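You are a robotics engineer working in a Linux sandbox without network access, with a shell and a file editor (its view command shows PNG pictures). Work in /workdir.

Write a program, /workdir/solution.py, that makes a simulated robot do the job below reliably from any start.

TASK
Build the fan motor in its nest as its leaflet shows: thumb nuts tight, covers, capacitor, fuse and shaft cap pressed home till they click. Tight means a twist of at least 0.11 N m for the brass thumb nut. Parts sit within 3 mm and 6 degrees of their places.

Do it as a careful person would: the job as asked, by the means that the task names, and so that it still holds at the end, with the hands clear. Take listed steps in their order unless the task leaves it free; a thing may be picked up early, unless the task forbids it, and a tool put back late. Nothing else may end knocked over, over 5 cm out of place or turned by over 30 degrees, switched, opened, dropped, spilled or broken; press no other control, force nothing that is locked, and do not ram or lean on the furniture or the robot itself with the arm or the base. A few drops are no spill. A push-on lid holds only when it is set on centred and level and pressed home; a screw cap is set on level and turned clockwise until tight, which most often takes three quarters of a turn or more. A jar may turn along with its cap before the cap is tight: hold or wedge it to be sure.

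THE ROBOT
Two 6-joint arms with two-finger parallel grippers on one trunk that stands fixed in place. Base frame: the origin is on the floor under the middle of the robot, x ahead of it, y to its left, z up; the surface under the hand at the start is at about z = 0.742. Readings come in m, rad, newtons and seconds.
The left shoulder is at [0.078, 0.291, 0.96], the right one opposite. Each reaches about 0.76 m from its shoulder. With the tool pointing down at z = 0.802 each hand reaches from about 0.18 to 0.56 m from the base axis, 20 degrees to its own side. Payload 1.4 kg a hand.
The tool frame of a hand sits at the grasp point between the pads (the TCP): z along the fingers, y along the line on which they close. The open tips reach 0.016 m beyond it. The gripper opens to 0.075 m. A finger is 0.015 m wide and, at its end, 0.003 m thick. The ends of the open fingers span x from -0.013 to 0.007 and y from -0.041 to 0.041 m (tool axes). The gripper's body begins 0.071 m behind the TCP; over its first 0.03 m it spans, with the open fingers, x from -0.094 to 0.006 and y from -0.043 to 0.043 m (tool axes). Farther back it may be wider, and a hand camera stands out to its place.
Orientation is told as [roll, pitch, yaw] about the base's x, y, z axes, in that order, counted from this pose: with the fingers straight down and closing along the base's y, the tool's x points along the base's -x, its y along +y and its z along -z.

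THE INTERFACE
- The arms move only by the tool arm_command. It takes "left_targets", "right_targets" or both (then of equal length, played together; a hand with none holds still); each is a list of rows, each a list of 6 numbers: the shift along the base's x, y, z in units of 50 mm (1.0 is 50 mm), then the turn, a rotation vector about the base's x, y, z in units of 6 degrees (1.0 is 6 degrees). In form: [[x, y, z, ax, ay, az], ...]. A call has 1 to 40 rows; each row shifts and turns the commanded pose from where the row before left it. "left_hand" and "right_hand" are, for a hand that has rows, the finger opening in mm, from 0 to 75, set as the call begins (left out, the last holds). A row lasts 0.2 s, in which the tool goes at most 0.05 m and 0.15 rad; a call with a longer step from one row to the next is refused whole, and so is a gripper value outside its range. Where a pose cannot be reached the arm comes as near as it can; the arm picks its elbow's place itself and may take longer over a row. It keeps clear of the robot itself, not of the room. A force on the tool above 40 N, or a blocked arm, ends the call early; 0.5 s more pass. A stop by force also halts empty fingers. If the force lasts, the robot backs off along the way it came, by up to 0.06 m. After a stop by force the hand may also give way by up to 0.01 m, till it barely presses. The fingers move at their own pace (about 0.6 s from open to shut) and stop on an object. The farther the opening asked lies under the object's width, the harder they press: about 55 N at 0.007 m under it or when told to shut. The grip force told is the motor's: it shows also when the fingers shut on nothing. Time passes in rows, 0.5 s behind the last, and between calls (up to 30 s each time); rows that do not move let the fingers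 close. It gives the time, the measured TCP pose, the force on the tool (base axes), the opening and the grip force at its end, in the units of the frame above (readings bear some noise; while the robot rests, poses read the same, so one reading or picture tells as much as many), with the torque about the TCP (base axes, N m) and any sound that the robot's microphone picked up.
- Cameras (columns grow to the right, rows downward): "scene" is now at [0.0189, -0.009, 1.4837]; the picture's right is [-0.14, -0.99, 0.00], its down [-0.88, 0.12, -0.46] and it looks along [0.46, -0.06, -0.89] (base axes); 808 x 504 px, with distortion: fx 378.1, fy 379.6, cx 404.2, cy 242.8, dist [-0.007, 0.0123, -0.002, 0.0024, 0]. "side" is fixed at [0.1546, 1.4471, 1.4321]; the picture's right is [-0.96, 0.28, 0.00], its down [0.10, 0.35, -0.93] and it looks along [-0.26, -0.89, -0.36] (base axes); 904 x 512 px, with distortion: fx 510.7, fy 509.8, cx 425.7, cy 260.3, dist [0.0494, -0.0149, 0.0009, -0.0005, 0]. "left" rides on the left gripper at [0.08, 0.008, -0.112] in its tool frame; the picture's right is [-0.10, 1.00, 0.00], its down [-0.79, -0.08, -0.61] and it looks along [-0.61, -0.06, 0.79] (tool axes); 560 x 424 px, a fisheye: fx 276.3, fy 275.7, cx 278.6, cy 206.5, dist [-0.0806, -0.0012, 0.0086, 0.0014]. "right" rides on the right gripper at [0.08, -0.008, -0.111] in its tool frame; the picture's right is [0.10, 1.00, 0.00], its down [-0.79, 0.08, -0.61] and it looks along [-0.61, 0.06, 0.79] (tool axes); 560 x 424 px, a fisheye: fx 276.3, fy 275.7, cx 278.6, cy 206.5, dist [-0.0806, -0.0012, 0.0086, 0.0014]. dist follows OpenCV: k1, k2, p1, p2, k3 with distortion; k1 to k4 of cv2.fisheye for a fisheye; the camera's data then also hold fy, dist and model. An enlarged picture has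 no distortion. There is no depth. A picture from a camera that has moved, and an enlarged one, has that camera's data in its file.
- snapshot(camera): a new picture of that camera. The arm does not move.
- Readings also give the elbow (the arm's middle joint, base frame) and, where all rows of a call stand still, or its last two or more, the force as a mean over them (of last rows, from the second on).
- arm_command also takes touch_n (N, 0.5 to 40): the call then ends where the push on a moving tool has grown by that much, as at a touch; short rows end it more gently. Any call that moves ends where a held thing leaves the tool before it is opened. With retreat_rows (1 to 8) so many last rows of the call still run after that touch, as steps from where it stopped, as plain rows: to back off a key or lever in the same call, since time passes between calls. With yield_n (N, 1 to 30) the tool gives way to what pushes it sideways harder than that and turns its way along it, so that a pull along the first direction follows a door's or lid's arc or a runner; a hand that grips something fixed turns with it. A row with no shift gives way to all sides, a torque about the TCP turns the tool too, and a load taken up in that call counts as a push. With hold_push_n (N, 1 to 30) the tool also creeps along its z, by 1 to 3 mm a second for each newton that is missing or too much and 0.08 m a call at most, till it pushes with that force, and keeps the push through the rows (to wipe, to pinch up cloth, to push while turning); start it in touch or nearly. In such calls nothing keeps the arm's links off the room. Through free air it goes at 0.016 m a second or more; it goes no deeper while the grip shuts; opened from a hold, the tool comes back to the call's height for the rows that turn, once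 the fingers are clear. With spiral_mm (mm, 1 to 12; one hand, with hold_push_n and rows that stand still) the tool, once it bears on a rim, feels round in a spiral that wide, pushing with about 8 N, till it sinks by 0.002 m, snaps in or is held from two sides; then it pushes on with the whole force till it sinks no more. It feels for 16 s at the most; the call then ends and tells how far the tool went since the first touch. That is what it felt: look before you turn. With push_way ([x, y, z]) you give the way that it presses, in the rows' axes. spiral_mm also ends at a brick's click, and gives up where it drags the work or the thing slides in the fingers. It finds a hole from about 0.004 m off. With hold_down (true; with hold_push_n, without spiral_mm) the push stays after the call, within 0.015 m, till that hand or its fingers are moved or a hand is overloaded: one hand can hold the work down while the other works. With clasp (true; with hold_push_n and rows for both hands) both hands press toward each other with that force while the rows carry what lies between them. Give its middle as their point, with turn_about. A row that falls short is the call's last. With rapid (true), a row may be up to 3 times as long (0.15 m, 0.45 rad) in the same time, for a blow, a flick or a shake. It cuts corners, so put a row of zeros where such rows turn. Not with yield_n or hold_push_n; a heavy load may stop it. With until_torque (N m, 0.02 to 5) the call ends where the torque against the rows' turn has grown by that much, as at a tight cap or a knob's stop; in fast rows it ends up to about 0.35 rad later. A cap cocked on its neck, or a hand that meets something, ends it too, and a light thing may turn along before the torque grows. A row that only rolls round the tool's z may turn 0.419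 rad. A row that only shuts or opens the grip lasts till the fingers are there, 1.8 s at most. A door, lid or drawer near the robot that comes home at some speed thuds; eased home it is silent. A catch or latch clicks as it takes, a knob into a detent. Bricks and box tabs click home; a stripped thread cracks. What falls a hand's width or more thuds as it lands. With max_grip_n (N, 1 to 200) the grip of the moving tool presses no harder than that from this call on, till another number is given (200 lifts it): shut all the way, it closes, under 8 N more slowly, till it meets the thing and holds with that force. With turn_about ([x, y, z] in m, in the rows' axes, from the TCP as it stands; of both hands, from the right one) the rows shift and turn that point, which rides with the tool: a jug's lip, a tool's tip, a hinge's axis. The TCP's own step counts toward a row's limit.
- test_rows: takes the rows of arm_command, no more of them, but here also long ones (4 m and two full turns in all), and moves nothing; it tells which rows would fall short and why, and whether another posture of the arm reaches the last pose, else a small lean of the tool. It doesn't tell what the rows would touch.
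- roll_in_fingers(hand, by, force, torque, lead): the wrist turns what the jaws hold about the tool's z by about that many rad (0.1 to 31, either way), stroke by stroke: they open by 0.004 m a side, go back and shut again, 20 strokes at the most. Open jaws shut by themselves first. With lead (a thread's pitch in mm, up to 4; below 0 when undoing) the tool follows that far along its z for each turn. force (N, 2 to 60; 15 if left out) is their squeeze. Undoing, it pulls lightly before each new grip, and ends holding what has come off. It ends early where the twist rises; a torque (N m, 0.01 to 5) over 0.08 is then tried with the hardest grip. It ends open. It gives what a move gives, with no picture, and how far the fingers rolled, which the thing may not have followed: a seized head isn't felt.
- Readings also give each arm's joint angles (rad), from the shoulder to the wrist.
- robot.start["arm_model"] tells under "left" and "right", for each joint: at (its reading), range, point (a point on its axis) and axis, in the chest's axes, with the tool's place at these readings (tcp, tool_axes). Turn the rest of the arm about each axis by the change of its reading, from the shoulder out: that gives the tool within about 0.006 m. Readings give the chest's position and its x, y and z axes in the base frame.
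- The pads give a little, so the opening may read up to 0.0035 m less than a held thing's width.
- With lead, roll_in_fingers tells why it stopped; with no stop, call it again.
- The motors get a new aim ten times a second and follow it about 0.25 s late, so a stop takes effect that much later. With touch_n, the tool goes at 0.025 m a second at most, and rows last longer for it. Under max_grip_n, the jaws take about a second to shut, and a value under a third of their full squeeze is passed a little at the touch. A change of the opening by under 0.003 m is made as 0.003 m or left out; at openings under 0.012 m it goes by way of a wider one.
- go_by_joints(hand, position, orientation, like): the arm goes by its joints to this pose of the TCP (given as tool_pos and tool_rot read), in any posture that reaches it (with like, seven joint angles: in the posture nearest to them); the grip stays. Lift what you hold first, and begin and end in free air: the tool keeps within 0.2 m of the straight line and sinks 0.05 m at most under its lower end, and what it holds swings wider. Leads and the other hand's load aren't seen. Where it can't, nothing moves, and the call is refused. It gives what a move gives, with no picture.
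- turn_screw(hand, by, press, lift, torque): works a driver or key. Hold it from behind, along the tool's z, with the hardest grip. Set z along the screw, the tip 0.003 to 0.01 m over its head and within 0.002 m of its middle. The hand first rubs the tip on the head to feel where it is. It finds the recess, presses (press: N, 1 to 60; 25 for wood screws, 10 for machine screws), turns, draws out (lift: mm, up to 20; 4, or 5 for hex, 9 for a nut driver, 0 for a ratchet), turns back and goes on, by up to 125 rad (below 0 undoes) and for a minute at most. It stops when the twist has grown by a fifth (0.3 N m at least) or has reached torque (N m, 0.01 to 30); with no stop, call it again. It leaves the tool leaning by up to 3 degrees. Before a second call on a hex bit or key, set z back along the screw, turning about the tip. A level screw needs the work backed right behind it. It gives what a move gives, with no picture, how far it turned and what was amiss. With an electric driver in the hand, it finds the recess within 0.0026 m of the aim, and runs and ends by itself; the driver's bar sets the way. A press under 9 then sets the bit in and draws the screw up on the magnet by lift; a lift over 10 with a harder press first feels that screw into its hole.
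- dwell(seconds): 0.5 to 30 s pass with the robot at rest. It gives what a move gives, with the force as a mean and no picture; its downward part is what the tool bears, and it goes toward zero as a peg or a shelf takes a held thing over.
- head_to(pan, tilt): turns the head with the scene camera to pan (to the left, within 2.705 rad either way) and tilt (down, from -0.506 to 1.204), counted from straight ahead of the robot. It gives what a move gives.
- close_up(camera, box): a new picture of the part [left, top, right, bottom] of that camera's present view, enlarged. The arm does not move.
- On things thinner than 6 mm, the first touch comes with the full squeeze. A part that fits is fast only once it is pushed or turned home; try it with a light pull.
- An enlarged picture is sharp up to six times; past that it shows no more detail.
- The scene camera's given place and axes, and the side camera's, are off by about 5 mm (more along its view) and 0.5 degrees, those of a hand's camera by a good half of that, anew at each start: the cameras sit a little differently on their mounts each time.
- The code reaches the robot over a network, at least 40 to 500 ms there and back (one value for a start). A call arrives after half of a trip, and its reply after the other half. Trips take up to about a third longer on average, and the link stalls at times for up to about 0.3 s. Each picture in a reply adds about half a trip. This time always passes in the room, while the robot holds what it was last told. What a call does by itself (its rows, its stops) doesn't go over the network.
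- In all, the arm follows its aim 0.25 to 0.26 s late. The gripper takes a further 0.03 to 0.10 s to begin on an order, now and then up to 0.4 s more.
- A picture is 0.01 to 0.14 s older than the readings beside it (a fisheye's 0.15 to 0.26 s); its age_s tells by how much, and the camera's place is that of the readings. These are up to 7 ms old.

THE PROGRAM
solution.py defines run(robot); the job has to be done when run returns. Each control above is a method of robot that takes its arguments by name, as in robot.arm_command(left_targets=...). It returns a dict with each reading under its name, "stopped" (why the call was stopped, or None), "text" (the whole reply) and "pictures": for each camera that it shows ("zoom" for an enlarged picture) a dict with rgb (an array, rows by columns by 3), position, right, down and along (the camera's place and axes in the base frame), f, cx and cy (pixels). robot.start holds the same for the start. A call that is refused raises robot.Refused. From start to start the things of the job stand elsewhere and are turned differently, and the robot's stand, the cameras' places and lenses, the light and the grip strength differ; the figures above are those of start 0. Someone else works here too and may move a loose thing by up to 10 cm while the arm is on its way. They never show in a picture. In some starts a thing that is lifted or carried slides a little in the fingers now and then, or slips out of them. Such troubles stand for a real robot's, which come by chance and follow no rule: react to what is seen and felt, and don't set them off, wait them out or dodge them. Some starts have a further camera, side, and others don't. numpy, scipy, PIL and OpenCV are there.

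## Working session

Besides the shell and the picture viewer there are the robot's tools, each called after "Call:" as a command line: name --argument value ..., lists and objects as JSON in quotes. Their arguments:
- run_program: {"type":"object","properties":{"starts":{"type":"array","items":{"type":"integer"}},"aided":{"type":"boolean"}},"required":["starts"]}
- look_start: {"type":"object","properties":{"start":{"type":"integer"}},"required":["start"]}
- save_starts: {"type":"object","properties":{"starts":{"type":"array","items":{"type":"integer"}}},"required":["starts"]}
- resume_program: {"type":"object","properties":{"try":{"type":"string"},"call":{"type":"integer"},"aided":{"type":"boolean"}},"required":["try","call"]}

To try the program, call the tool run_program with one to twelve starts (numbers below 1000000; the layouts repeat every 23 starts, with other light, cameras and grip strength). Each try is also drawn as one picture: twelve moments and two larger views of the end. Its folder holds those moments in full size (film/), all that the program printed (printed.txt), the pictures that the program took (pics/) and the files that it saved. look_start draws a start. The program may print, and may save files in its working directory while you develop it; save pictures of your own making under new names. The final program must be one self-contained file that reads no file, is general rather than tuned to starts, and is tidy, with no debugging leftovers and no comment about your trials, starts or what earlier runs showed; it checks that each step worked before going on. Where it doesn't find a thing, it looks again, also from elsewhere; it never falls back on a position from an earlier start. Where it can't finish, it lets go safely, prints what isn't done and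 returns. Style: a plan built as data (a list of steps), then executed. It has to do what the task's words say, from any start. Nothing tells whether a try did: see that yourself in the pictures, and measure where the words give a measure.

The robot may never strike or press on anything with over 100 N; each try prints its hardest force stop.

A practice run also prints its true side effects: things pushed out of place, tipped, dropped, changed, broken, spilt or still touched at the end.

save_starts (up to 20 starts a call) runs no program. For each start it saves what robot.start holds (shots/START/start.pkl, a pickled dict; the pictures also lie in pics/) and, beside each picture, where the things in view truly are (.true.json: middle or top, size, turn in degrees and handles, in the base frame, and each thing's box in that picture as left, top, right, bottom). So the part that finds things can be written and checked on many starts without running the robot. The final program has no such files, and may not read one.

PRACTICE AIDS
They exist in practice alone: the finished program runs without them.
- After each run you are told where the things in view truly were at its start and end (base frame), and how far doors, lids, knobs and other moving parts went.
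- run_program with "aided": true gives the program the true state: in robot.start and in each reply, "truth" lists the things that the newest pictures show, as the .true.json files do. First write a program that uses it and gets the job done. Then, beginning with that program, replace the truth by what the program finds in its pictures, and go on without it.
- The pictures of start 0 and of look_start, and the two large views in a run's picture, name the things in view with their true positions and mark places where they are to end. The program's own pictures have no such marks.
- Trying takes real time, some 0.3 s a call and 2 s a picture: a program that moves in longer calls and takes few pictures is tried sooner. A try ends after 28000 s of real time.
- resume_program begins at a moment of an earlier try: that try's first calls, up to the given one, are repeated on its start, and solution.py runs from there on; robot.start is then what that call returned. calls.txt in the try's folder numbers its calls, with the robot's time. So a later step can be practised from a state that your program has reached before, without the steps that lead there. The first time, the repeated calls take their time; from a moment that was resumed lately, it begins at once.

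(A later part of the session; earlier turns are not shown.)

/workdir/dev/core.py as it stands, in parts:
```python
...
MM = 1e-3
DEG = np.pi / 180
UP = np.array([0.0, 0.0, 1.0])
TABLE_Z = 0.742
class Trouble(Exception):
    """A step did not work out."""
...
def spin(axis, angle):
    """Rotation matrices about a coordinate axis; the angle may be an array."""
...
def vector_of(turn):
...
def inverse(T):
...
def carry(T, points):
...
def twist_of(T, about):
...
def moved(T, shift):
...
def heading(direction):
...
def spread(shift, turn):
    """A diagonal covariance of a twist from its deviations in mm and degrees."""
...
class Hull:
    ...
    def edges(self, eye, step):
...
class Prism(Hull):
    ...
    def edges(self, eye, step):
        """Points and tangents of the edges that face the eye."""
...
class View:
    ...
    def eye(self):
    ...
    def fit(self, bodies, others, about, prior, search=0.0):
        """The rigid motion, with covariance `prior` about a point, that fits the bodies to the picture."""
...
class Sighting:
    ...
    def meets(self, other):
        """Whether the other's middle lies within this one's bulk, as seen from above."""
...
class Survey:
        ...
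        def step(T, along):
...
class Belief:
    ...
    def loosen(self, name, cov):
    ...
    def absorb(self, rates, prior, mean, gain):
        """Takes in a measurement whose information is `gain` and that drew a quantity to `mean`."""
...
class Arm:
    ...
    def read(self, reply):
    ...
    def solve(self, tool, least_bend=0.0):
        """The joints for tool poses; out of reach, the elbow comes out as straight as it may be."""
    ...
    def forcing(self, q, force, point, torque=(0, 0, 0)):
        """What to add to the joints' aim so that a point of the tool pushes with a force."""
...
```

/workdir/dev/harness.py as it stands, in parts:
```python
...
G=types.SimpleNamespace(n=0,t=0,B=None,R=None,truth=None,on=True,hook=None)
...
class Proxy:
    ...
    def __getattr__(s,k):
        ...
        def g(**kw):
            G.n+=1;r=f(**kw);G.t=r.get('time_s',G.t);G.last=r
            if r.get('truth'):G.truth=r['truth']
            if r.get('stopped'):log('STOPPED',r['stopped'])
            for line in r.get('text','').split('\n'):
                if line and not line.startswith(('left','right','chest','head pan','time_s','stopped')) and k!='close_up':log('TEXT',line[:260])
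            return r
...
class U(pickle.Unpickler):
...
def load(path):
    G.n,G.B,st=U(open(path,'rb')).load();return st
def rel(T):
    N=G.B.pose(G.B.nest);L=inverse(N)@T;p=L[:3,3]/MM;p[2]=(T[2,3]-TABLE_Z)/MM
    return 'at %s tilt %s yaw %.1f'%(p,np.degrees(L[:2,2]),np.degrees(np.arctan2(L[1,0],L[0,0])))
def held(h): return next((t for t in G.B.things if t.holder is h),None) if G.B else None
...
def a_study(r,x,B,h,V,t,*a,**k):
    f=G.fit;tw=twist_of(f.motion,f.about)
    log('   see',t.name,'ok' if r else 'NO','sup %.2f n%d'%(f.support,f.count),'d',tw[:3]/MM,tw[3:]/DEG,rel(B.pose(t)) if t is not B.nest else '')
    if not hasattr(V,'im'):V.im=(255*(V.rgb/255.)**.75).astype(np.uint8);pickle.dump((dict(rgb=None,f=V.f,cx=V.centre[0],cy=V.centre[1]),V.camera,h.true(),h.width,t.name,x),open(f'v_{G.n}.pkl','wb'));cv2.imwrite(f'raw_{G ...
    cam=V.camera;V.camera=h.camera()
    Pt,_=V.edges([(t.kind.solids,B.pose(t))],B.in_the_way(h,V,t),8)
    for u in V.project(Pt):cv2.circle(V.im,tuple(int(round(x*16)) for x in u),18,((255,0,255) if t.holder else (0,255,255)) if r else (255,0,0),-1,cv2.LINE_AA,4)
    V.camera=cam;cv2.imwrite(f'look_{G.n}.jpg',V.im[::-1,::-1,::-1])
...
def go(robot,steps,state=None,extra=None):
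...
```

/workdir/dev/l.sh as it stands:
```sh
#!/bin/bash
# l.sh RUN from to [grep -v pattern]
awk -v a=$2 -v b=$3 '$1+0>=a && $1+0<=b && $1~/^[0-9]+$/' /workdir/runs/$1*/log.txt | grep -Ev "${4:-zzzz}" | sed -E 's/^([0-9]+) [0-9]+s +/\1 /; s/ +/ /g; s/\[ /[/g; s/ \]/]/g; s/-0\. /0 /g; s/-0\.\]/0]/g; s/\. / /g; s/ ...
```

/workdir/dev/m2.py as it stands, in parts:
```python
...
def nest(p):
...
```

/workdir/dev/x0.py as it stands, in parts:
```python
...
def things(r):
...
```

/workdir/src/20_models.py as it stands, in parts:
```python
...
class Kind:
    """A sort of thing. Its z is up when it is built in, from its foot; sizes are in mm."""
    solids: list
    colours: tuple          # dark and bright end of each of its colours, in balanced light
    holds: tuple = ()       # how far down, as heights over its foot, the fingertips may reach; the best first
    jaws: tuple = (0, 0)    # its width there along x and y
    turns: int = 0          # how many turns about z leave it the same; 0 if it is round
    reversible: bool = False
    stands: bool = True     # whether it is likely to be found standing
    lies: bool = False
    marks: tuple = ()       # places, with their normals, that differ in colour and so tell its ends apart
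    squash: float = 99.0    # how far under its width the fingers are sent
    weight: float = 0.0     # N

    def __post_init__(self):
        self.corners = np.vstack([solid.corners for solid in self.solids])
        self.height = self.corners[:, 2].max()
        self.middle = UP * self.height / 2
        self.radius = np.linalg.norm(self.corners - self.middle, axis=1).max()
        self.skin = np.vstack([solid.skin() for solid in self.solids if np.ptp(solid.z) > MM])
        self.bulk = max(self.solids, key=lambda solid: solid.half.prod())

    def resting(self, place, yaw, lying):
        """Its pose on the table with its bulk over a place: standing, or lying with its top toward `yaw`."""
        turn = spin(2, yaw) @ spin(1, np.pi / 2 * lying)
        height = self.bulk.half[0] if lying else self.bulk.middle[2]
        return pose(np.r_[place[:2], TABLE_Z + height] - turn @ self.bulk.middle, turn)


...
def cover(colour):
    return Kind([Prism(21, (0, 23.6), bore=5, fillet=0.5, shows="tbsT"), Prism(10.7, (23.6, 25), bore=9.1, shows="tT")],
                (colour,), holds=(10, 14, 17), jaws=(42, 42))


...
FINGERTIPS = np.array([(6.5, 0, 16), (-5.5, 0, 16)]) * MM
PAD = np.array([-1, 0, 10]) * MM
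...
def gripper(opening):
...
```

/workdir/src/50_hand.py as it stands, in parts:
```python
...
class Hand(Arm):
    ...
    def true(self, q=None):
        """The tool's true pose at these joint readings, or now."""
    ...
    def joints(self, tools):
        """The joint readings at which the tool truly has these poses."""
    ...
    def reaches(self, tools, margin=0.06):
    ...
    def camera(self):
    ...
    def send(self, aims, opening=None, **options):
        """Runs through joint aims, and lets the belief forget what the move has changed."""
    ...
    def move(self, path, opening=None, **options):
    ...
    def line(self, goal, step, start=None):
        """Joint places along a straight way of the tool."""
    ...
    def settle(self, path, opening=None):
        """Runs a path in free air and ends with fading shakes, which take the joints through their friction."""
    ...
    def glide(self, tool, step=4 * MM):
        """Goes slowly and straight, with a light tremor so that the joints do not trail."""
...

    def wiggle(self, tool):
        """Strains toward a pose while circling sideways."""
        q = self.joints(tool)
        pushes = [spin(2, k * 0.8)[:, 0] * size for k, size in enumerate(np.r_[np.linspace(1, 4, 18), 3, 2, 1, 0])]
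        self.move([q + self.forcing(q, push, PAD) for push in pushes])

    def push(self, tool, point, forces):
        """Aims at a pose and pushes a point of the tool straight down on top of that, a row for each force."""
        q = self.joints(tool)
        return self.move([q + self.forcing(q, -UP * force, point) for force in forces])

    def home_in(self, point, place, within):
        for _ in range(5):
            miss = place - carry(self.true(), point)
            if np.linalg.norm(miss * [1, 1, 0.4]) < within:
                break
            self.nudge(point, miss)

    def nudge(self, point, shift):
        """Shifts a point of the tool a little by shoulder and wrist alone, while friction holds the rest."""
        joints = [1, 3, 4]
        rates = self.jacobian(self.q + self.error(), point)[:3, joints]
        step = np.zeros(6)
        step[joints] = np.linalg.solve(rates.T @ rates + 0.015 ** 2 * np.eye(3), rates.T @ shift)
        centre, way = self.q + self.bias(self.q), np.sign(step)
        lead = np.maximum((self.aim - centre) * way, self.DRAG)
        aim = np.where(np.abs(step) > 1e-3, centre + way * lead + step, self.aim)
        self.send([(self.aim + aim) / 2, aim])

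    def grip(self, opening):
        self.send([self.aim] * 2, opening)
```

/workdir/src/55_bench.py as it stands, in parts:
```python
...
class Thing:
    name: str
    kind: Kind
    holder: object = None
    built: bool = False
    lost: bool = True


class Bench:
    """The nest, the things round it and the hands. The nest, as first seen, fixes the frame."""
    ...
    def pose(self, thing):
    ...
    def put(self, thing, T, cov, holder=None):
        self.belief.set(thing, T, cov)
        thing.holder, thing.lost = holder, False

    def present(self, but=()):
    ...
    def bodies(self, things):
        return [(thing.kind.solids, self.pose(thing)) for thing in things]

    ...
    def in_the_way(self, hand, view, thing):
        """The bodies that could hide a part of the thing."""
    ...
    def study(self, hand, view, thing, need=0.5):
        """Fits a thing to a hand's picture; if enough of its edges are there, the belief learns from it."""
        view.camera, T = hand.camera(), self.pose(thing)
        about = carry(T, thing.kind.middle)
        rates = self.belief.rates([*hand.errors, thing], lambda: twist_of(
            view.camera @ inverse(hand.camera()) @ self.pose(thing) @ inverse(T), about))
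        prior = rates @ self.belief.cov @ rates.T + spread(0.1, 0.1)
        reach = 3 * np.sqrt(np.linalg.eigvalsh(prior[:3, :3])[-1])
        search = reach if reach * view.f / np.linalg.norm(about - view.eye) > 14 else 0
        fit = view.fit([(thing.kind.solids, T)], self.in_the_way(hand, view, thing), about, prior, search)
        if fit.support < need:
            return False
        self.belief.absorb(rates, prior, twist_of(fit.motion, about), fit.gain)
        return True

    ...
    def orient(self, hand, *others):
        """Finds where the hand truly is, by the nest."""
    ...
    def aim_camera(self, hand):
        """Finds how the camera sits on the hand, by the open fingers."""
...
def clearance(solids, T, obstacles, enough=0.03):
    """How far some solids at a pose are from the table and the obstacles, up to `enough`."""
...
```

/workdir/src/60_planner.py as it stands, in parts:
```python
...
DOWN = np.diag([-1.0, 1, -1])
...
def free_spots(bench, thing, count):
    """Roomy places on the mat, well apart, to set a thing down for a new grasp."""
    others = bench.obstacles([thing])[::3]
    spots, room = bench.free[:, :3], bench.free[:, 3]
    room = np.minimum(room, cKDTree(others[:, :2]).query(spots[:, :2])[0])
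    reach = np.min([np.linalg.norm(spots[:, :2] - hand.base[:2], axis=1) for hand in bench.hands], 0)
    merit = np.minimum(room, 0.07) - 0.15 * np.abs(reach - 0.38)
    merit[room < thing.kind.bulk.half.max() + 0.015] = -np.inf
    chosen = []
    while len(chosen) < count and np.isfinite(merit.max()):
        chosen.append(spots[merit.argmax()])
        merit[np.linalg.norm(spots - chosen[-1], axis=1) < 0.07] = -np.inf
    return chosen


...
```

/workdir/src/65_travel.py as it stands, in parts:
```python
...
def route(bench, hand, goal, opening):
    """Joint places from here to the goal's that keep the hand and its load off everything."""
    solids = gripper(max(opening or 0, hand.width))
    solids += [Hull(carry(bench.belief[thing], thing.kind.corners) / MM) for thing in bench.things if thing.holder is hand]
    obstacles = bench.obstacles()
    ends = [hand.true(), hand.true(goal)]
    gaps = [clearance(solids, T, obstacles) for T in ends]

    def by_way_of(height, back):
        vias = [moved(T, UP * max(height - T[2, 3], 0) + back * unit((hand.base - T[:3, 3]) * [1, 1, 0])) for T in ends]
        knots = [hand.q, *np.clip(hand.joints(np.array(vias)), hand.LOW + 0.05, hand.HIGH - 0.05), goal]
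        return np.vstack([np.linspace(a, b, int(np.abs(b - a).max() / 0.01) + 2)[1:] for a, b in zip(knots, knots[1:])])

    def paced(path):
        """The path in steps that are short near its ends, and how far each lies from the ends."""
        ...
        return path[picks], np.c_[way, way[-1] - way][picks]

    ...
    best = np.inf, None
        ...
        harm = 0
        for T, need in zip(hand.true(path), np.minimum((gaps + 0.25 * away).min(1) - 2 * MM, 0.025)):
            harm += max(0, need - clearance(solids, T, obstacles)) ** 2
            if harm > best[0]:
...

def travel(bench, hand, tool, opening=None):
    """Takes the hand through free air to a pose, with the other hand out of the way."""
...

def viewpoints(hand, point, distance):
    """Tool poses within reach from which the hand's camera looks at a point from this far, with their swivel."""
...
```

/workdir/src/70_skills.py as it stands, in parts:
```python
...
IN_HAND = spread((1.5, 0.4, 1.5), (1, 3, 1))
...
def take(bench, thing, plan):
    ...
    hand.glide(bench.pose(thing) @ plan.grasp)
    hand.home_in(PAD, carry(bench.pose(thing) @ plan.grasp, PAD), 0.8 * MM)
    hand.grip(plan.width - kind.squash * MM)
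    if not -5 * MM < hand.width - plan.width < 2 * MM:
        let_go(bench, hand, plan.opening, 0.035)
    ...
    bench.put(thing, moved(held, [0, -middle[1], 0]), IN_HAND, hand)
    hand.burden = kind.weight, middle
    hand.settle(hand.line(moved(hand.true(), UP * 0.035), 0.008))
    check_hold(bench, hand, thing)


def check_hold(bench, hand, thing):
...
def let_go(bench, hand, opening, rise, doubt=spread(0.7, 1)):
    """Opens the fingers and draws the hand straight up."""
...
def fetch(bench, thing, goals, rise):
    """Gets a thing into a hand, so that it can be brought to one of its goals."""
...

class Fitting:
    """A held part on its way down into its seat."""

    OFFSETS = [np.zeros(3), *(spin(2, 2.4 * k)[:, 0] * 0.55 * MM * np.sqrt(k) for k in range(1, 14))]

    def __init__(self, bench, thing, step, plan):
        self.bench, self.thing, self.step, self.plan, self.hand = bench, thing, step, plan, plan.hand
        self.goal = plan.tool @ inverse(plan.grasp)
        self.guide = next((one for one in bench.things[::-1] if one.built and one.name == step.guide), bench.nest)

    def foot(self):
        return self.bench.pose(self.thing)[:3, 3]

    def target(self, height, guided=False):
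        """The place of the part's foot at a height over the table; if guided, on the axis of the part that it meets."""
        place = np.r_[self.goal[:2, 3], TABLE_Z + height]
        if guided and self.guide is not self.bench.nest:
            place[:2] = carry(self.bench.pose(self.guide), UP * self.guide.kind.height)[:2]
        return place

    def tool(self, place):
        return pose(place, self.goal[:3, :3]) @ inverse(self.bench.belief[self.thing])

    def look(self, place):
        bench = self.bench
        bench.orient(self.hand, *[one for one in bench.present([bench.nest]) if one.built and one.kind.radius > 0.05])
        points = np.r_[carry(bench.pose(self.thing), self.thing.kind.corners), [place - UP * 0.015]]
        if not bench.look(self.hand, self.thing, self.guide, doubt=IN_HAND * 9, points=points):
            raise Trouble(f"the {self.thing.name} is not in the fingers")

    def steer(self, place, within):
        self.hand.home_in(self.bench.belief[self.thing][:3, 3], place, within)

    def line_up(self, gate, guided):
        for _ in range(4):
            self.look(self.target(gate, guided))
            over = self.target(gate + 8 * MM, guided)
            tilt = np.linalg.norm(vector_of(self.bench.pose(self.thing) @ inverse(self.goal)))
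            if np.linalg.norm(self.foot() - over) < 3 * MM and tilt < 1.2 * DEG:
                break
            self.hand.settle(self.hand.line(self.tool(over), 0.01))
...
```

```bash
cd /workdir && dev/l.sh 014 52 300 "see nest|settle|let_go" | sed -E 's/ w37.* g5.//; s/ yaw -?1[78].*F/ F/' | cut -c1-330 | head -100; grep spiral runs/014*/log.txt | cut -c100-600
```

```text
54 see capacitor ok sup 0.88 n169 d [0 0 0.1] [-0.1 0 0.1] at [65.2 2 27.1] tilt [0 -0.1] yaw -179.8
55 r rub.glide 4 at [65.2 0.3 21.8] tilt [0.3 -0.3] F [0.6 -0.3 -0.2]
56 r exp.rub 13 at [66.2 -1.1 16.9] tilt [0.1 0.2] F [-0.3 -0.4 2.5]
57 r exp.rub 13 at [66.4 -0.6 16.9] tilt [0.1 0.1] F [-1 -0.1 1.3]
58 r exp.rub 13 at [66.2 0 17.1] tilt [0.1 0.1] F [0.2 -0.2 0.7]
59 r exp.rub 13 at [65.7 -0.1 17.1] tilt [0.1 0.3] F [1.8 0 2.3]
60 r exp.rub 13 at [66.1 0 17.2] tilt [0.1 0.1] F [-0.4 -0.3 -0.5]
61 r exp.rub 13 at [66.2 -1.6 17.3] tilt [0 0.2] F [-1.6 -0.7 1]
62 r exp.rub 13 at [66.8 -0.1 17.2] tilt [0 0.1] F [-0.7 -0.1 0.7]
63 r exp.rub 13 at [67.2 -0.6 17.2] tilt [-0.2 0.1] F [-0.3 -1.3 1.4]
63 RESULT A 0
66 see capacitor ok sup 0.89 n186 d [0 0.1 0.1] [0.2 -0.2 0.3] at [65.9 -2.4 20.1] tilt [-0.1 0.3] yaw -179.8
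67 r rub.glide 2 at [65.6 -1 20] tilt [-0.1 0.2] F [-1.6 -0.6 0.6]
68 r exp.rub 13 at [63.9 -2 15.5] tilt [0.2 0.4] F [-1.8 -0.5 1.6]
69 r exp.rub 13 at [64.3 -0.9 14.2] tilt [0.3 0.2] F [1.6 -0.6 1.1]
69 RESULT B 2
72 see capacitor ok sup 0.90 n175 d [0.1 -0.2 0] [0.1 0 -0.1] at [66 -0.5 24.5] tilt [0 0.1] yaw 179.9
73 r rub.glide 3 at [65 1.9 24] tilt [0.3 -0.2] F [-1.1 -0.4 -0.2]
74 r exp.rub 13 at [64.4 -0.9 13.7] tilt [-0.1 0.1] F [1 0.8 2]
74 RESULT C 1
77 see capacitor ok sup 0.91 n172 d [0 0.5 0.1] [0 0 0.1] at [67.1 -0.2 26.3] tilt [-0.2 0.3] yaw 179.9
78 r rub.glide 4 at [65.9 3.2 23.7] tilt [0 -0.6] F [-1.7 0.2 0.4]
79 r exp.rub 13 at [66.1 0 17.2] tilt [-0.1 0.2] F [1.4 -0.4 2.2]
80 r exp.rub 13 at [66.4 0.3 17.1] tilt [-0.3 0.2] F [1.5 0.1 1.5]
81 r exp.rub 13 at [66.5 0.7 17.1] tilt [-0.3 0.2] F [0.8 -0.6 1.4]
82 r exp.rub 13 at [66.1 1.2 17.3] tilt [-0.3 0.1] F [0.8 -0.5 2]
83 r exp.rub 13 at [65.7 -0.3 17.1] tilt [-0.2 0.1] F [0.4 0 2.2]
84 r exp.rub 13 at [65.9 0.2 16.9] tilt [-0.3 0.2] F [0.4 0.3 2.4]
85 r exp.rub 13 at [65.6 0.3 17] tilt [-0.3 0.1] F [-1.2 -0.4 0.4]
86 r exp.rub 13 at [64.4 -0.1 16.4] tilt [0.3 0.2] F [-0.1 0.6 -0.5]
86 RESULT A 0
89 see capacitor ok sup 0.88 n172 d [0 0.1 0] [-0.1 -0.2 0.1] at [66.1 -0.5 26] tilt [-0.3 -0.1] yaw -179.9
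90 r rub.glide 4 at [65.5 4.7 25.2] tilt [0 -1.1] F [0.8 -0.5 0.2]
91 r exp.rub 13 at [64.2 -1.6 16] tilt [0.5 0.4] F [0.9 1 0.5]
92 r exp.rub 13 at [64.1 -0.4 14.7] tilt [0.4 0.3] F [0.2 1.5 0.1]
92 RESULT B 2
95 see capacitor ok sup 0.90 n175 d [0 -0.3 0.2] [0.1 0.1 0.1] at [66.4 -0.1 25] tilt [0.2 0.1] yaw -180.0
96 r rub.glide 3 at [65.5 2.7 24.7] tilt [0.5 -0.3] F [0.5 0.3 0.7]
97 r exp.rub 13 at [67.3 -0.5 16.9] tilt [-0.2 0.3] F [0.8 0.3 1.5]
98 r exp.rub 13 at [67.4 -0.2 16.8] tilt [-0.2 0.5] F [-1.6 -0.9 2.6]
99 r exp.rub 13 at [67.4 1 16.6] tilt [-0.4 0.3] F [-1.7 -1.3 2.3]
100 r exp.rub 13 at [67 1.7 17] tilt [-0.3 0.2] F [0.6 -0.6 0.3]
101 r exp.rub 13 at [66.2 1.5 17.1] tilt [-0.3 0.1] F [2 -1 2.8]
102 r exp.rub 13 at [66.3 0.6 16.6] tilt [-0.3 -0.1] F [-0.7 -0.8 1.6]
103 r exp.rub 13 at [65.2 -0.7 17.1] tilt [-0.3 0.1] F [-0.3 -0.6 2.2]
104 r exp.rub 13 at [65.9 -0.1 16.9] tilt [-0.4 -0.2] F [-0.9 -0.4 1.5]
104 RESULT C 0
107 see capacitor ok sup 0.90 n171 d [0.1 -0.4 0.1] [0.2 -0.3 -0.2] at [66.6 0 25.9] tilt [0.3 -0.3] yaw 180.0
108 r rub.glide 3 at [66.1 -0.1 22.1] tilt [0.3 0] F [-0.5 0.3 -0.4]
109 r exp.rub 13 at [66.6 -1.5 16.9] tilt [0 0.1] F [0 -0.2 1.4]
110 r exp.rub 13 at [67.1 0.1 17.2] tilt [0 0] F [0.1 -0.3 2.2]
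111 r exp.rub 13 at [66.3 -0.2 17.2] tilt [-0.1 0.2] F [1.7 -0.9 2.7]
112 r exp.rub 13 at [67.1 -0.8 17] tilt [-0.1 0.1] F [-0.7 0.2 -0.2]
113 r exp.rub 13 at [66.3 0.3 17.1] tilt [-0.1 0.2] F [-0.1 -1.1 1.6]
114 r exp.rub 13 at [66.5 0.8 17.2] tilt [-0.1 0.1] F [1.2 -0.1 2.8]
115 r exp.rub 13 at [65.5 -1.2 17.3] tilt [0.1 -0.3] F [-0.8 -0.9 0.3]
116 r exp.rub 13 at [66 -1.5 17.3] tilt [0.1 0.1] F [0.2 -0.7 1.8]
116 RESULT A 0
119 see capacitor ok sup 0.87 n183 d [0.1 -0.2 0] [0 -0.2 -0.1] at [66.9 -3 21.8] tilt [-0.1 0.2] yaw 180.0
120 r rub.glide 3 at [67.2 0 21.7] tilt [-0.1 -0.1] F [-2.8 0.3 0.1]
121 r exp.rub 13 at [66.9 -0.5 17.3] tilt [-0.1 0] F [-1.3 -1.1 1.6]
122 r exp.rub 13 at [64.4 -0.6 14.6] tilt [0.3 -0.2] F [0.9 0.7 0.5]
122 RESULT B 2
125 see capacitor ok sup 0.89 n185 d [0 -0.2 0.1] [0 0.1 -0.2] at [67.8 0.1 21] tilt [-0.3 0] yaw 179.7
126 r rub.glide 2 at [66.8 0.9 20.8] tilt [-0.1 -0.2] F [2.6 -0.7 -0.1]
127 r exp.rub 13 at [68.5 -1.3 16.7] tilt [-0.4 0.1] F [-1.8 -0.9 1.3]
128 r exp.rub 13 at [66.9 -0.8 16.8] tilt [-0.3 0.2] F [-1.4 0.9 2.1]
129 r exp.rub 13 at [67.3 0.7 17] tilt [-0.6 0.1] F [0.1 -1.3 2.1]
130 r exp.rub 13 at [65.5 0.1 17.1] tilt [-0.3 -0.1] F [0.7 0 2.8]
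131 r exp.rub 13 at [66 -0.7 16.9] tilt [-0.4 0.1] F [0.9 -0.5 2.1]
132 r exp.rub 13 at [66.8 0.4 17.2] tilt [-0.5 0.1] F [1.4 -1.1 2.2]
133 r exp.rub 13 at [65.6 -1.8 17.2] tilt [-0.4 0] F [0.8 -1 3.3]
134 r exp.rub 13 at [66.8 -0.7 17.2] tilt [-0.4 0.2] F [0.1 -1.7 2.1]
134 RESULT C 0
137 see capacitor ok sup 0.88 n176 d [0.1 -0.3 0] [0.1 -0.1 -0.1] at [66.1 -0.6 23.7] tilt [0 0] yaw 179.9
138 r exp.glide 3 at [64.9 2.1 24] tilt [0.3 -0.4] F [0.2 -0.5 1]
139 TEXT the right tool went since the first touch: [-0.0004, -0.0002, -0.0024]
139 RESULT spiral at [63.2 5.1 15.8] tilt [5.6 -3.2] yaw 180.0 [0.9 -0.2 6.4] ['time_s: 355.9', 'the right tool went since the first touch: [-0.0004, 
141 see capacitor ok sup 0.72 n187 d [0.1 0 0] [-0.3 0 -0.3] at [62.7 5.2 17.6] tilt [5.5 -3.4] yaw 179.8
144 see capacitor ok sup 0.73 n204 d [0 0.1 0] [0 0 0] at [72.3 -1.4 17] tilt [-2.1 0.5] yaw -179.8
145 r exp.glide 3 at [71.4 -1.3 17.7] tilt [-1.5 0.7] F [-0.7 -1.1 4.1]
146 TEXT the right tool went since the first touch: [-0.0003, 0.0008, -0.0004]
146 RESULT spiral at [67.8 -2.3 17.4] tilt [0 -0.8] yaw -179.7 [-2.1 -0.5 4.3] ['time_s: 379.4', 'the right tool went since the first touch: [-0.0003,
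148 see capacitor ok sup 0.72 n197 d [0 0 0.1] [0 0 0.1] at [70.3 -0.7 17.4] tilt [-0.2 -0.9] yaw 180.0
151 see capacitor ok sup 0.74 n192 d [0 -0.1 0.1] [0.1 0 0.2] at [64.7 -10 16.9] tilt [-0.3 2] yaw 179.6
152 r rub.glide 4 at [64.2 -2.9 17] tilt [-0.4 0.4] F [-2.1 0 1.3]
153 r exp.rub 13 at [64.2 0.4 13.9] tilt [-0.2 0.2] F [-0.1 1.8 2]
154 r run.glide 3 at [64 0.7 13.8] tilt [-0.1 0.2] F [-2.1 0.7 0.8]
155 r press.push 3 at [64.7 0.5 12.8] tilt [-0.4 0.2] F [-0.3 0.3 5.6]
156 r press.push 3 at [65.4 0.4 11.6] tilt [-0.7 0.4] F [-0.6 0.5 9.6]
157 r press.push 3 at [65.4 0 10.7] tilt [-0.8 0.7] F [-2.6 0.4 13.3]
158 TEXT heard: snap
158 r press.push 3 at [65.3 -0.5 9.5] tilt [-1.1 0.9] F [-4.5 0.2 19.4]
159 r press.push 3 at [65.4 -1 9] tilt [-1.3 1] F [-3.3 -0.2 23.2]
160 r press.push 3 at [64.9 -1.9 7.8] tilt [-1.4 1.4] F [-6.2 -1.6 28.2]
161 r press.push 3 at [66.9 -6 2.1] tilt [-1.7 2.3] F [-7 -0.4 31.8]
162 r press.push 5 at [61.8 0.1 12.3] tilt [0.4 0.8] F [-0.2 1 3.1]
168 see capacitor ok sup 0.92 n142 d [-0.2 0.1 0] [0.4 -0.2 0.5] at [65.8 -0.1 13] tilt [0.4 -0.2] yaw -179.5
5.9', 'the right tool went since the first touch: [-0.0004, -0.0002, -0.0024]']
79.4', 'the right tool went since the first touch: [-0.0003, 0.0008, -0.0004]']
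```

```bash
cd /workdir
python - <<'E'
s=open('src/50_hand.py').read()
a=s.index('    def wiggle(');b=s.index('    def push(')
s=s[:a]+'''    def rub(self, tool, point, force, lead=()):
        """Bears down lightly at a pose, shaking and circling ever less, so that a held part feels about."""
        q, count = self.joints(tool), len(self.SHAKE)
        circle = spin(2, 1.1 * np.arange(count) + self.reply["time_s"])[:, :, 0] * np.linspace(2, 0, count)[:, None]
        self.move([*lead, *(q + self.forcing(q, side - UP * force, point) + shake * self.FRICTION
                            for side, shake in zip(circle, self.SHAKE))])

'''+s[b:]
a=s.index('    def home_in(');b=s.index('    def nudge(')
s=s[:a]+'''    def home_in(self, point, place, within):
        for _ in range(3):
            miss = place - carry(self.true(), point)
            if np.linalg.norm(miss) < within or np.linalg.norm(self.wrench[:3]) > 5:
                break
            self.nudge(point, miss)

'''+s[b:]
s=s.replace('''    def grip(self, opening):
        self.send([self.aim] * 2, opening)''','''    def grip(self, opening):
        self.send([self.aim] * 2, opening)

    def heard(self, *sounds):
        return any(sound in line for line in self.reply["text"].splitlines() if line.startswith("heard") for sound in sounds)''')
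open('src/50_hand.py','w').write(s)

s=open('src/55_bench.py').read()
s=s.replace('''    lost: bool = True

''','''    lost: bool = True
    strain: object = None

''',1)
s=s.replace('''        thing.holder, thing.lost = holder, False
''','''        thing.holder, thing.lost, thing.strain = holder, False, np.eye(4)
''')
s=s.replace("return [(thing.kind.solids, self.pose(thing)) for thing in things]","return [(thing.kind.solids, self.pose(thing) @ thing.strain) for thing in things]")
s=s.replace('''        fit = view.fit([(thing.kind.solids, T)], self.in_the_way(hand, view, thing), about, prior, search)
        if fit.support < need:
            return False
        self.belief.absorb(rates, prior, twist_of(fit.motion, about), fit.gain)
''','''        fit = view.fit(self.bodies([thing]), self.in_the_way(hand, view, thing), about, prior, search)
        if fit.support < need:
            return False
        ray = np.r_[about - view.eye, 0, 0, 0] * 0.08 * MM / thing.kind.bulk.half.max()
        blur = np.eye(6) + fit.gain @ (spread(0.08, 0.1) + np.outer(ray, ray))
        gain = np.linalg.solve(blur, fit.gain)
        mean = twist_of(fit.motion, about)
        mean = prior @ np.linalg.solve(np.eye(6) + gain @ prior, np.linalg.solve(blur, (np.linalg.inv(prior) + fit.gain) @ mean))
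        self.belief.absorb(rates, prior, mean, gain)
''')
open('src/55_bench.py','w').write(s)

s=open('src/60_planner.py').read()
s=s.replace('''    merit[room < thing.kind.bulk.half.max() + 0.015] = -np.inf
''','''    away = np.linalg.norm(spots - bench.pose(bench.nest)[:3, 3], axis=1)
    merit[(room < thing.kind.bulk.half.max() + 0.015) | (away > 0.36)] = -np.inf
''')
open('src/60_planner.py','w').write(s)

s=open('src/65_travel.py').read()
a=s.index('def viewpoints(')
s=s[:a]+'''def vantage(bench, hand, point, distance, swivel, pitch):
    """A free tool pose from which the hand's camera looks at a point, as near as can be to the one described."""
    radial, mount = heading(point - hand.base), hand.belief[hand.mount]
    tries = np.array(list(itertools.product(np.arange(0, 0.2, 0.03), np.arange(-1.2, 1.3, 0.2), np.arange(-0.3, 1.5, 0.1))))
    tries = tries[np.argsort(np.abs(tries - [0, swivel, pitch]) @ [8, 1, 1])]
    turns = spin(2, radial + tries[:, 1]) @ spin(1, -tries[:, 2]) @ DOWN
    tools = np.tile(np.eye(4), (len(tries), 1, 1))
    tools[:, :3, :3] = turns
    tools[:, :3, 3] = point - turns @ mount[:3, 3] - turns @ mount[:3, 2] * (distance + tries[:, :1])
    obstacles, room = bench.obstacles(), 0.025 if hand.calibrated else 0.055
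    for tool in tools[hand.reaches(tools, 0.1)]:
        if clearance(gripper(0.05), tool, obstacles, room) >= room:
            return tool
    raise Trouble("the hand finds no place to look from")


def calibrate(bench, hand):
    """Learns the arm's errors from a few views of the nest."""
    hand.settle([hand.rest], 75 * MM)
    bench.aim_camera(hand)
    for view in ((0.32, 0, 0), (0.27, -0.9, 0.4), (0.27, 0.9, 0.2)):
        travel(bench, hand, vantage(bench, hand, bench.pose(bench.nest)[:3, 3], *view), 50 * MM)
        bench.orient(hand)
        hand.calibrated = True
'''
s=s.replace("need = clearance","need = clearance").replace('''np.minimum((gaps + 0.25 * away).min(1) - 2 * MM, 0.025)):''','''np.minimum((gaps + 0.25 * away).min(1) - 2 * MM, room)):''')
s=s.replace("harm += max(0, need - clearance(solids, T, obstacles)) ** 2","harm += max(0, need - clearance(solids, T, obstacles, room)) ** 2")
s=s.replace('''    gaps = [clearance(solids, T, obstacles) for T in ends]''','''    room = 0.025 if hand.calibrated else 0.05
    gaps = [clearance(solids, T, obstacles, room) for T in ends]''')
open('src/65_travel.py','w').write(s)

s=open('src/70_skills.py').read()
s=s.replace("carry(bench.pose(thing) @ plan.grasp, PAD), 0.8 * MM)","carry(bench.pose(thing) @ plan.grasp, PAD), 1.5 * MM)")
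s=s.replace('''    hand.burden = kind.weight, middle
''','''    hand.burden = kind.weight, middle
    if kind.squash < 10:
        across, share = np.r_[held[1, :3], 0], hand.width / plan.width
        thing.strain = np.diag([share ** -0.6, share ** -0.6, 1, 1]) + np.outer(across, across) * (share - share ** -0.6)
''').replace("if not -5 * MM < hand.width","if not -7 * MM < hand.width")
a=s.index('class Fitting');
s=s[:a]+'''class Fitting:
    """A held part on its way down into its seat."""

    OFFSETS = np.array([(0, 0), (0, 0), (1.3, 0), (-1.3, 0), (0, 1), (0, -1), (2.4, 0), (-2.4, 0), (1.2, 1.2), (-1.2, -1.2),
                        (1.2, -1.2), (-1.2, 1.2)]) * MM

    def __init__(self, bench, thing, step, plan):
        self.bench, self.thing, self.step, self.plan, self.hand = bench, thing, step, plan, plan.hand
        self.goal = plan.tool @ inverse(plan.grasp)
        self.guide = next((one for one in bench.things[::-1] if one.built and one.name == step.guide), bench.nest)

    @property
    def point(self):
        return self.bench.belief[self.thing][:3, 3]

    def foot(self):
        return self.bench.pose(self.thing)[:3, 3]

    def height(self):
        return self.foot()[2] - TABLE_Z

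    def target(self, height, guided=False):
        """The place of the part's foot at a height over the table; if guided, on the axis of the part that it meets."""
        place = np.r_[self.goal[:2, 3], TABLE_Z + height]
        if guided and self.guide is not self.bench.nest:
            place[:2] = carry(self.bench.pose(self.guide), UP * self.guide.kind.height)[:2]
        return place

    def tool(self, place):
        return pose(place, self.goal[:3, :3]) @ inverse(self.bench.belief[self.thing])

    def look(self, place):
        bench = self.bench
        bench.orient(self.hand, *[one for one in bench.present([bench.nest]) if one.built and one.kind.radius > 0.05])
        points = np.r_[carry(bench.pose(self.thing), self.thing.kind.corners), [place - UP * 0.015]]
        bench.belief.loosen(self.thing, IN_HAND / 9)
        if not bench.look(self.hand, self.thing, self.guide, doubt=IN_HAND * 9, points=points):
            raise Trouble(f"the {self.thing.name} is not in the fingers")

    def line_up(self, gate, guided):
        for _ in range(4):
            self.look(self.target(gate, guided))
            over = self.target(gate + 8 * MM, guided)
            tilt = np.linalg.norm(vector_of(self.bench.pose(self.thing) @ inverse(self.goal)))
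            if np.linalg.norm((self.foot() - over) * [1, 1, 0.5]) < 3.5 * MM and tilt < 2 * DEG:
                break
            self.hand.settle(self.hand.line(self.tool(over), 0.01))

    def enter(self, gate, depth, guided):
        """Rubs the part about on the rim of a gate until it sinks in."""
        hand, extra = self.hand, np.zeros(3)
        sight = spin(2, heading(self.foot() - hand.camera()[:3, 3]))[:, :2]
        lead = hand.line(self.tool(self.target(gate, guided)), 3 * MM)
        for k, offset in enumerate(np.tile(self.OFFSETS, (2, 1))):
            place = self.target(gate, guided) + sight @ offset
            hand.rub(self.tool(place + extra), self.point, 1.5 + 0.05 * k, lead)
            if self.height() < gate - depth:
                return
            if k % 4 == 1:
                self.look(place)
            lead, extra = (), np.clip(extra + (place - self.foot()) * [0.5, 0.5, 0], -4 * MM, 4 * MM)
        raise Trouble(f"the {self.thing.name} does not go in")

    def lower(self, height, force):
        """Lets the part down to a height, where it bears on what it meets."""
        tool = self.tool(self.target(height))
        self.hand.rub(tool, self.point, force, self.hand.line(tool, 3 * MM))

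    def run(self):
        gates, end = np.array(self.step.gates) * MM, self.goal[2, 3] - TABLE_Z
        travel(self.bench, self.hand, self.tool(self.target(max(gates[0], end) + 12 * MM, True)))
        self.line_up(max(gates[0], end), True)
        for k, gate in enumerate(gates[gates > end + 2 * MM]):
            self.enter(gate, 2 * MM, k == 0)
        self.lower(end, 0 if self.plan.drop else 2)


def press(hand, tool, point, enough):
    """Pushes a point of the tool down ever harder, until there is a click or `enough` says so; then eases off."""
    last, home = 0, False
    for force in (6, 10, 14, 18, 22, 25, 28):
        stopped = hand.push(tool, point, np.linspace(last, force, 4)[1:])
        last, home = force, hand.heard("snap", "click") or enough()
        if home or stopped:
            break
    if not stopped:
        hand.push(tool, point, np.linspace(last, 0, 4))
    return home


def thumb(bench, hand, thing, turn):
    """Presses a part home with the fingertips, the tool turned as given."""
    opening, height = np.array(thing.kind.thumb) * MM
    tip = FINGERTIPS[np.argmin(FINGERTIPS @ turn[2])]
    touch = pose(carry(bench.pose(thing), UP * height) - turn @ tip, turn)
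    hand.settle(hand.line(moved(touch, UP * 8 * MM), 0.008), opening)
    bench.orient(hand, thing)
    hand.rub(touch, tip, 1.5, hand.line(touch, 3 * MM))
    home = press(hand, touch, tip, lambda: False)
    hand.glide(moved(touch, UP * 0.03))
    return home


def fit_part(bench, thing, step):
    seat = bench.pose(bench.nest) @ pose(np.array(step.seat) * MM)
    goals = [(moved(seat, UP * drop * MM), drop / 3) for drop in step.drops]
    rise = (step.gates[0] - step.seat[2] + 14) * MM
    plan = fetch(bench, thing, goals, rise)
    plan.drop = plan.goal[2, 3] - seat[2, 3] > MM
    hand = plan.hand
    fitting = Fitting(bench, thing, step, plan)
    fitting.run()
    home = not step.tight
    if step.tight and not plan.drop:
        home = press(hand, fitting.tool(seat[:3, 3]), fitting.point, lambda: False)
    let_go(bench, hand, min(plan.width + 7 * MM, 75 * MM), max(rise, thing.kind.height))
    bench.put(thing, pose(seat[:3, 3], fitting.goal[:3, :3]), spread((0.8, 0.8, 2), (2, 2, 1)))
    hand.settle([hand.q])
    bench.orient(hand)
    thing.built = True
    if not bench.look(hand, thing, doubt=spread(3, 6)):
        raise Trouble(f"the {thing.name} is not in its seat")
    if not home and thing.kind.thumb:
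        thumb(bench, hand, thing, plan.tool[:3, :3])
        hand.settle([hand.q])
        bench.orient(hand)
        bench.belief.loosen(thing, spread((0.5, 0.5, 3), 2))
        bench.look(hand, thing)
'''
open('src/70_skills.py','w').write(s)
s=open('src/20_models.py').read()
s=s.replace("    weight: float","    thumb: tuple = ()       # the opening with which the fingertips press on it, and at what height\n    weight: float")
s=s.replace("holds=(10, 14, 17), jaws=(42, 42))","holds=(10, 14, 17), jaws=(42, 42), thumb=(26, 23.6))")
open('src/20_models.py','w').write(s)
s=open('dev/harness.py').read()
s=s.replace("    G.n,G.B,st=U(open(path,'rb')).load();return st","""    G.n,G.B,st=U(open(path,'rb')).load()
    for t in G.B.things:
        if t.strain is None:t.strain=np.eye(4)
    return st""").replace("Pt,_=V.edges([(t.kind.solids,B.pose(t))]","Pt,_=V.edges(B.bodies([t])")
s=s.replace("not line.startswith(('left','right','chest','head pan','time_s','stopped'))","not line.startswith(('left','right','chest','head pan','time_s','stopped'))")
open('dev/harness.py','w').write(s)
E
python dev/build.py
cat > solution.py <<'E'
import sys;sys.path.insert(0,'/workdir/dev')
from harness import *
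def run(robot): go(robot,range(3,10),('013_start0',53))
E
```

```text
(no output)
```

Call:
resume_program --try "013_start0" --call 53

```text
start 0: the program ran to its end; ended at 296 s after 85 calls; force stops 0; side effects: none; picture: runs/015_start0/film.png
truly, at the start (base frame, m): stator middle [0.415, 0.197, 0.763], turned 93.0 degrees; rotor middle [0.228, -0.089, 0.809], turned 179.0 degrees; front motor shield middle [0.378, -0.149, 0.756], turned -91.0 degrees; bronze bush middle [0.33, 0.227, 0.752], turned -24.0 degrees; felt ring middle [0.327, 0.165, 0.75], turned 34.0 degrees; red spacer middle [0.456, -0.113, 0.748], turned -16.0 degrees; bronze bush middle [0.535, 0.214, 0.752], turned -158.0 degrees; felt ring middle [0.258, 0.174, 0.75], turned -10.0 degrees; red spacer middle [0.49, 0.253, 0.748], turned -175.0 degrees; brass thumb nut middle [0.524, 0.01, 0.749], turned 156.0 degrees; brass thumb nut middle [0.532, -0.271, 0.749], turned -44.0 degrees; brass thumb nut middle [0.5, -0.114, 0.749], turned 82.0 degrees; brass thumb nut middle [0.311, -0.07, 0.749], turned 128.0 degrees; black bearing cover middle [0.31, 0.086, 0.754], turned -167.0 degrees; blue bearing cover middle [0.259, -0.18, 0.754], turned 12.0 degrees; black capacitor middle [0.289, 0.002, 0.751], turned 65.0 degrees
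truly, at the end (base frame, m): stator middle [0.415, 0.197, 0.763], turned 93.0 degrees; rotor middle [0.228, -0.089, 0.809], turned 179.0 degrees; front motor shield middle [0.378, -0.149, 0.756], turned -91.0 degrees; bronze bush middle [0.33, 0.227, 0.752], turned -24.0 degrees; felt ring middle [0.439, 0.015, 0.763], turned -24.0 degrees; red spacer middle [0.437, 0.015, 0.785], turned -21.0 degrees; bronze bush middle [0.439, 0.016, 0.765], turned 172.0 degrees; felt ring middle [0.258, 0.174, 0.75], turned -10.0 degrees; red spacer middle [0.49, 0.253, 0.748], turned -175.0 degrees; brass thumb nut middle [0.524, 0.01, 0.749], turned 156.0 degrees; brass thumb nut middle [0.532, -0.271, 0.749], turned -44.0 degrees; brass thumb nut middle [0.5, -0.114, 0.749], turned 82.0 degrees; brass thumb nut middle [0.311, -0.07, 0.749], turned 128.0 degrees; black bearing cover middle [0.439, 0.016, 0.768], turned 150.0 degrees; blue bearing cover middle [0.259, -0.18, 0.754], turned 12.0 degrees; black capacitor middle [0.289, 0.002, 0.751], turned 65.0 degrees
FAIL at call 138 Trouble('the spacer is not in its seat')
```

```bash
cd /workdir && dev/l.sh 015 0 400 "see nest|nudge|let_go|take.glide|travel" | sed -E 's/ yaw -?[0-9.]+//' | head -90
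```

```text
53 ==== STEP 3 felt ring
53 PLAN felt ring left pitch -16>-16 final True cost 8.7 open 50 goal at [0 0 23] tilt [0 0]
55 see felt ring ok sup 0.98 n220 d [-0.9 0.9 1] [-0.3 0.4 0] at [-151.8 -114.4 0.1] tilt [-0.2 0.2]
60 STOPPED stopped in row 2 (left hand): the held thing left the tool; the commanded pose is now the measured one
60 l take.grip 2 tcp [333.6 166.4 769.9] F [0.7 -1.5 0.3] w31.3 g2
61 l take.settle 18 at [-153.3 -114.5 33.6] tilt [-0.2 0.3] F [0.1 0.8 0.2] w31.6 g2
62 see felt ring ok sup 0.51 n308 d [0 0.1 0.7] [-1.8 1.4 -3.2] at [-153.2 -114.6 34.2] tilt [-2 1.8]
65 see felt ring ok sup 0.51 n309 d [0 0.1 0.1] [0 -0.2 -0.8] at [-2.2 -2.3 42] tilt [0.2 0.3]
66 l enter.rub 17 at [0.9 -1.4 29.5] tilt [-0.5 0.7] F [-0.4 0.4 -0.5] w31.6 g2
67 l lower.rub 16 at [1.7 2.3 27.1] tilt [-0.5 -0.2] F [0.4 -0.8 0.4] w31.6 g2
71 l fit_part.settle 14 tcp [447.7 14.3 824.3] F [1.1 -2 -1.2] w43.5 g0
73 see felt ring ok sup 0.97 n263 d [0.3 0 -0.1] [-0.4 0.3 0] at [0 0.2 12.9] tilt [-0.4 0.3]
73 ==== STEP 4 black cover
73 PLAN black cover left pitch -20>-20 final True cost 8.7 open 56 goal at [0 0 19] tilt [0 0]
75 see black cover ok sup 0.71 n240 d [0.9 1.4 0.5] [-1 -0.3 -0.1] at [-73.5 -132.3 0] tilt [-0.5 -0.1]
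76 l take.settle 14 tcp [315.5 76.2 810.6] F [1.1 -1 -0.1] w56.3 g0
77 see black cover ok sup 0.69 n242 d [-0.1 -0.3 -0.4] [-0.6 0 0] at [-74.2 -132.7 0] tilt [-0.9 0]
81 l take.grip 2 tcp [312.6 88.7 774.9] F [1 0.8 -0.6] w40.9 g55
82 l take.settle 18 at [-72.1 -130.4 34.6] tilt [-1.1 -0.2] F [1 -1.4 -0.2] w40.9 g55
83 see black cover ok sup 0.65 n356 d [0 -1.2 0.8] [0.6 0.6 0] at [-71 -130.5 35.4] tilt [-0.4 0.4]
86 see black cover ok sup 0.60 n340 d [0 0 0.2] [0.2 0 0] at [-0.3 0.3 41.2] tilt [0 0]
86 see felt ring NO sup 0.00 n0 d [0 0 0] [0 0 0] at [0 0.2 12.9] tilt [-0.4 0.3]
87 l enter.rub 18 at [-0.8 -2.9 25] tilt [-0.1 0.9] F [-0.4 1.8 -0.2] w40.9 g55
88 l lower.rub 16 at [-0.6 -1.2 16.7] tilt [-0.1 0.5] F [-1 2.5 0.1] w40.9 g54
92 l fit_part.settle 14 tcp [441.1 20.4 814.2] F [-0.9 1.4 0.3] w49.0 g0
94 see black cover ok sup 0.66 n350 d [-0.1 0.3 2.3] [-0.6 0.6 0] at [-0.2 -0.2 15] tilt [-0.6 0.6]
95 l thumb.settle 15 tcp [445.7 19 806] F [-0.6 0.9 0.7] w26.1 g0
96 see black cover ok sup 0.87 n70 d [-0.1 0.1 -0.3] [0 0 0] at [-0.2 -0.3 14.8] tilt [-0.5 0.7]
97 l thumb.rub 16 tcp [446.7 20.7 796.3] F [0.2 1.7 1.7] w26.1 g0
98 l press.push 3 tcp [446.1 20.4 795.3] F [1.4 0.4 5.1] w26.1 g0
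99 l press.push 3 tcp [445.8 20.3 794.9] F [-0.1 1.2 8.8] w26.1 g1
100 l press.push 3 tcp [445.4 20.5 793.8] F [0.1 -0.3 11.3] w26.1 g0
101 TEXT heard: snap
101 l press.push 3 tcp [445.4 20.7 792.5] F [1.6 0.9 16] w26.1 g1
102 l press.push 4 tcp [447 21.3 796.8] F [-0.7 1.5 -0.6] w26.1 g0
103 l thumb.glide 9 tcp [444.3 21.4 821] F [0.5 -0.7 -1.5] w26.1 g0
104 l fit_part.settle 14 tcp [441.2 23 818.8] F [-0.4 1.5 0.7] w26.1 g0
106 see black cover ok sup 0.64 n290 d [0.1 -0.3 -1.7] [-0.7 -1.3 0] at [0.2 0.1 13.2] tilt [-1.2 -0.6]
106 ==== STEP 5 spacer
106 PLAN spacer right pitch 20>20 final True cost 3.1 open 30 goal at [0 0 36.6] tilt [0 0]
107 r calibrate.settle 14 tcp [102.7 -511.9 999.2] F [-0.4 0.3 -0.1] w75.1 g0
108 mount True 0.94 [-0.6 -0.2 -1 -5.9 -0.9 4.3]
115 offsets right [-27 3.4 -10.4 6.8 5.1 10.6] trim [-1 0.7 -14 4.5 1.9 -0.5]
115 PLAN spacer right pitch 20>20 final True cost 3.1 open 30 goal at [0 0 36.6] tilt [0 0]
117 see spacer ok sup 0.80 n141 d [0.7 2.8 -0.9] [0.6 -1.2 0] at [130.1 14.2 -0.1] tilt [0.3 -0.7]
118 r take.settle 14 tcp [448.7 -120.9 795.9] F [-2.1 -0.7 0.2] w29.9 g0
119 see spacer ok sup 0.78 n127 d [1.2 -0.3 -1.5] [0.2 -0.2 0] at [130.3 14.5 -0.1] tilt [0.4 -0.8]
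120 r take.settle 14 tcp [446.6 -121.7 795.3] F [0.7 -0.2 0] w29.9 g0
121 see spacer ok sup 0.80 n145 d [-0.5 2.2 -0.8] [0.1 -0.1 0.1] at [129.7 14.2 -0.1] tilt [0.5 -0.9]
126 r take.grip 2 tcp [455 -116.4 761.1] F [0.8 0.2 -0.9] w14.8 g55
127 r take.settle 18 at [130 13.9 34.6] tilt [0.4 -0.8] F [-2 -0.4 0.4] w14.8 g55
128 see spacer ok sup 0.61 n133 d [2.9 2 -1] [-0.1 -0.4 0] at [128.8 15.7 34.6] tilt [0.3 -1.3]
131 see spacer ok sup 0.61 n126 d [1.2 0.8 -1.2] [-0.2 0 0] at [-1 1 48.8] tilt [0.1 -0.1]
132 r lower.rub 18 at [1.1 -2.3 37.2] tilt [-0.4 0.6] F [0.7 0 1.1] w14.8 g55
136 r fit_part.settle 14 tcp [433.2 9.2 810] F [-1.5 -0.4 -0.9] w22.9 g0
138 see spacer NO sup 0.29 n138 d [-1.8 -0.2 -0.8] [2.5 2.4 0] at [0 0 36.6] tilt [0 0]
138 see spacer NO sup 0.39 n155 d [-3.7 -1.5 1.6] [-1.5 11.4 0.1] at [0 0 36.6] tilt [0 0]
138 Traceback (most recent call last):
```

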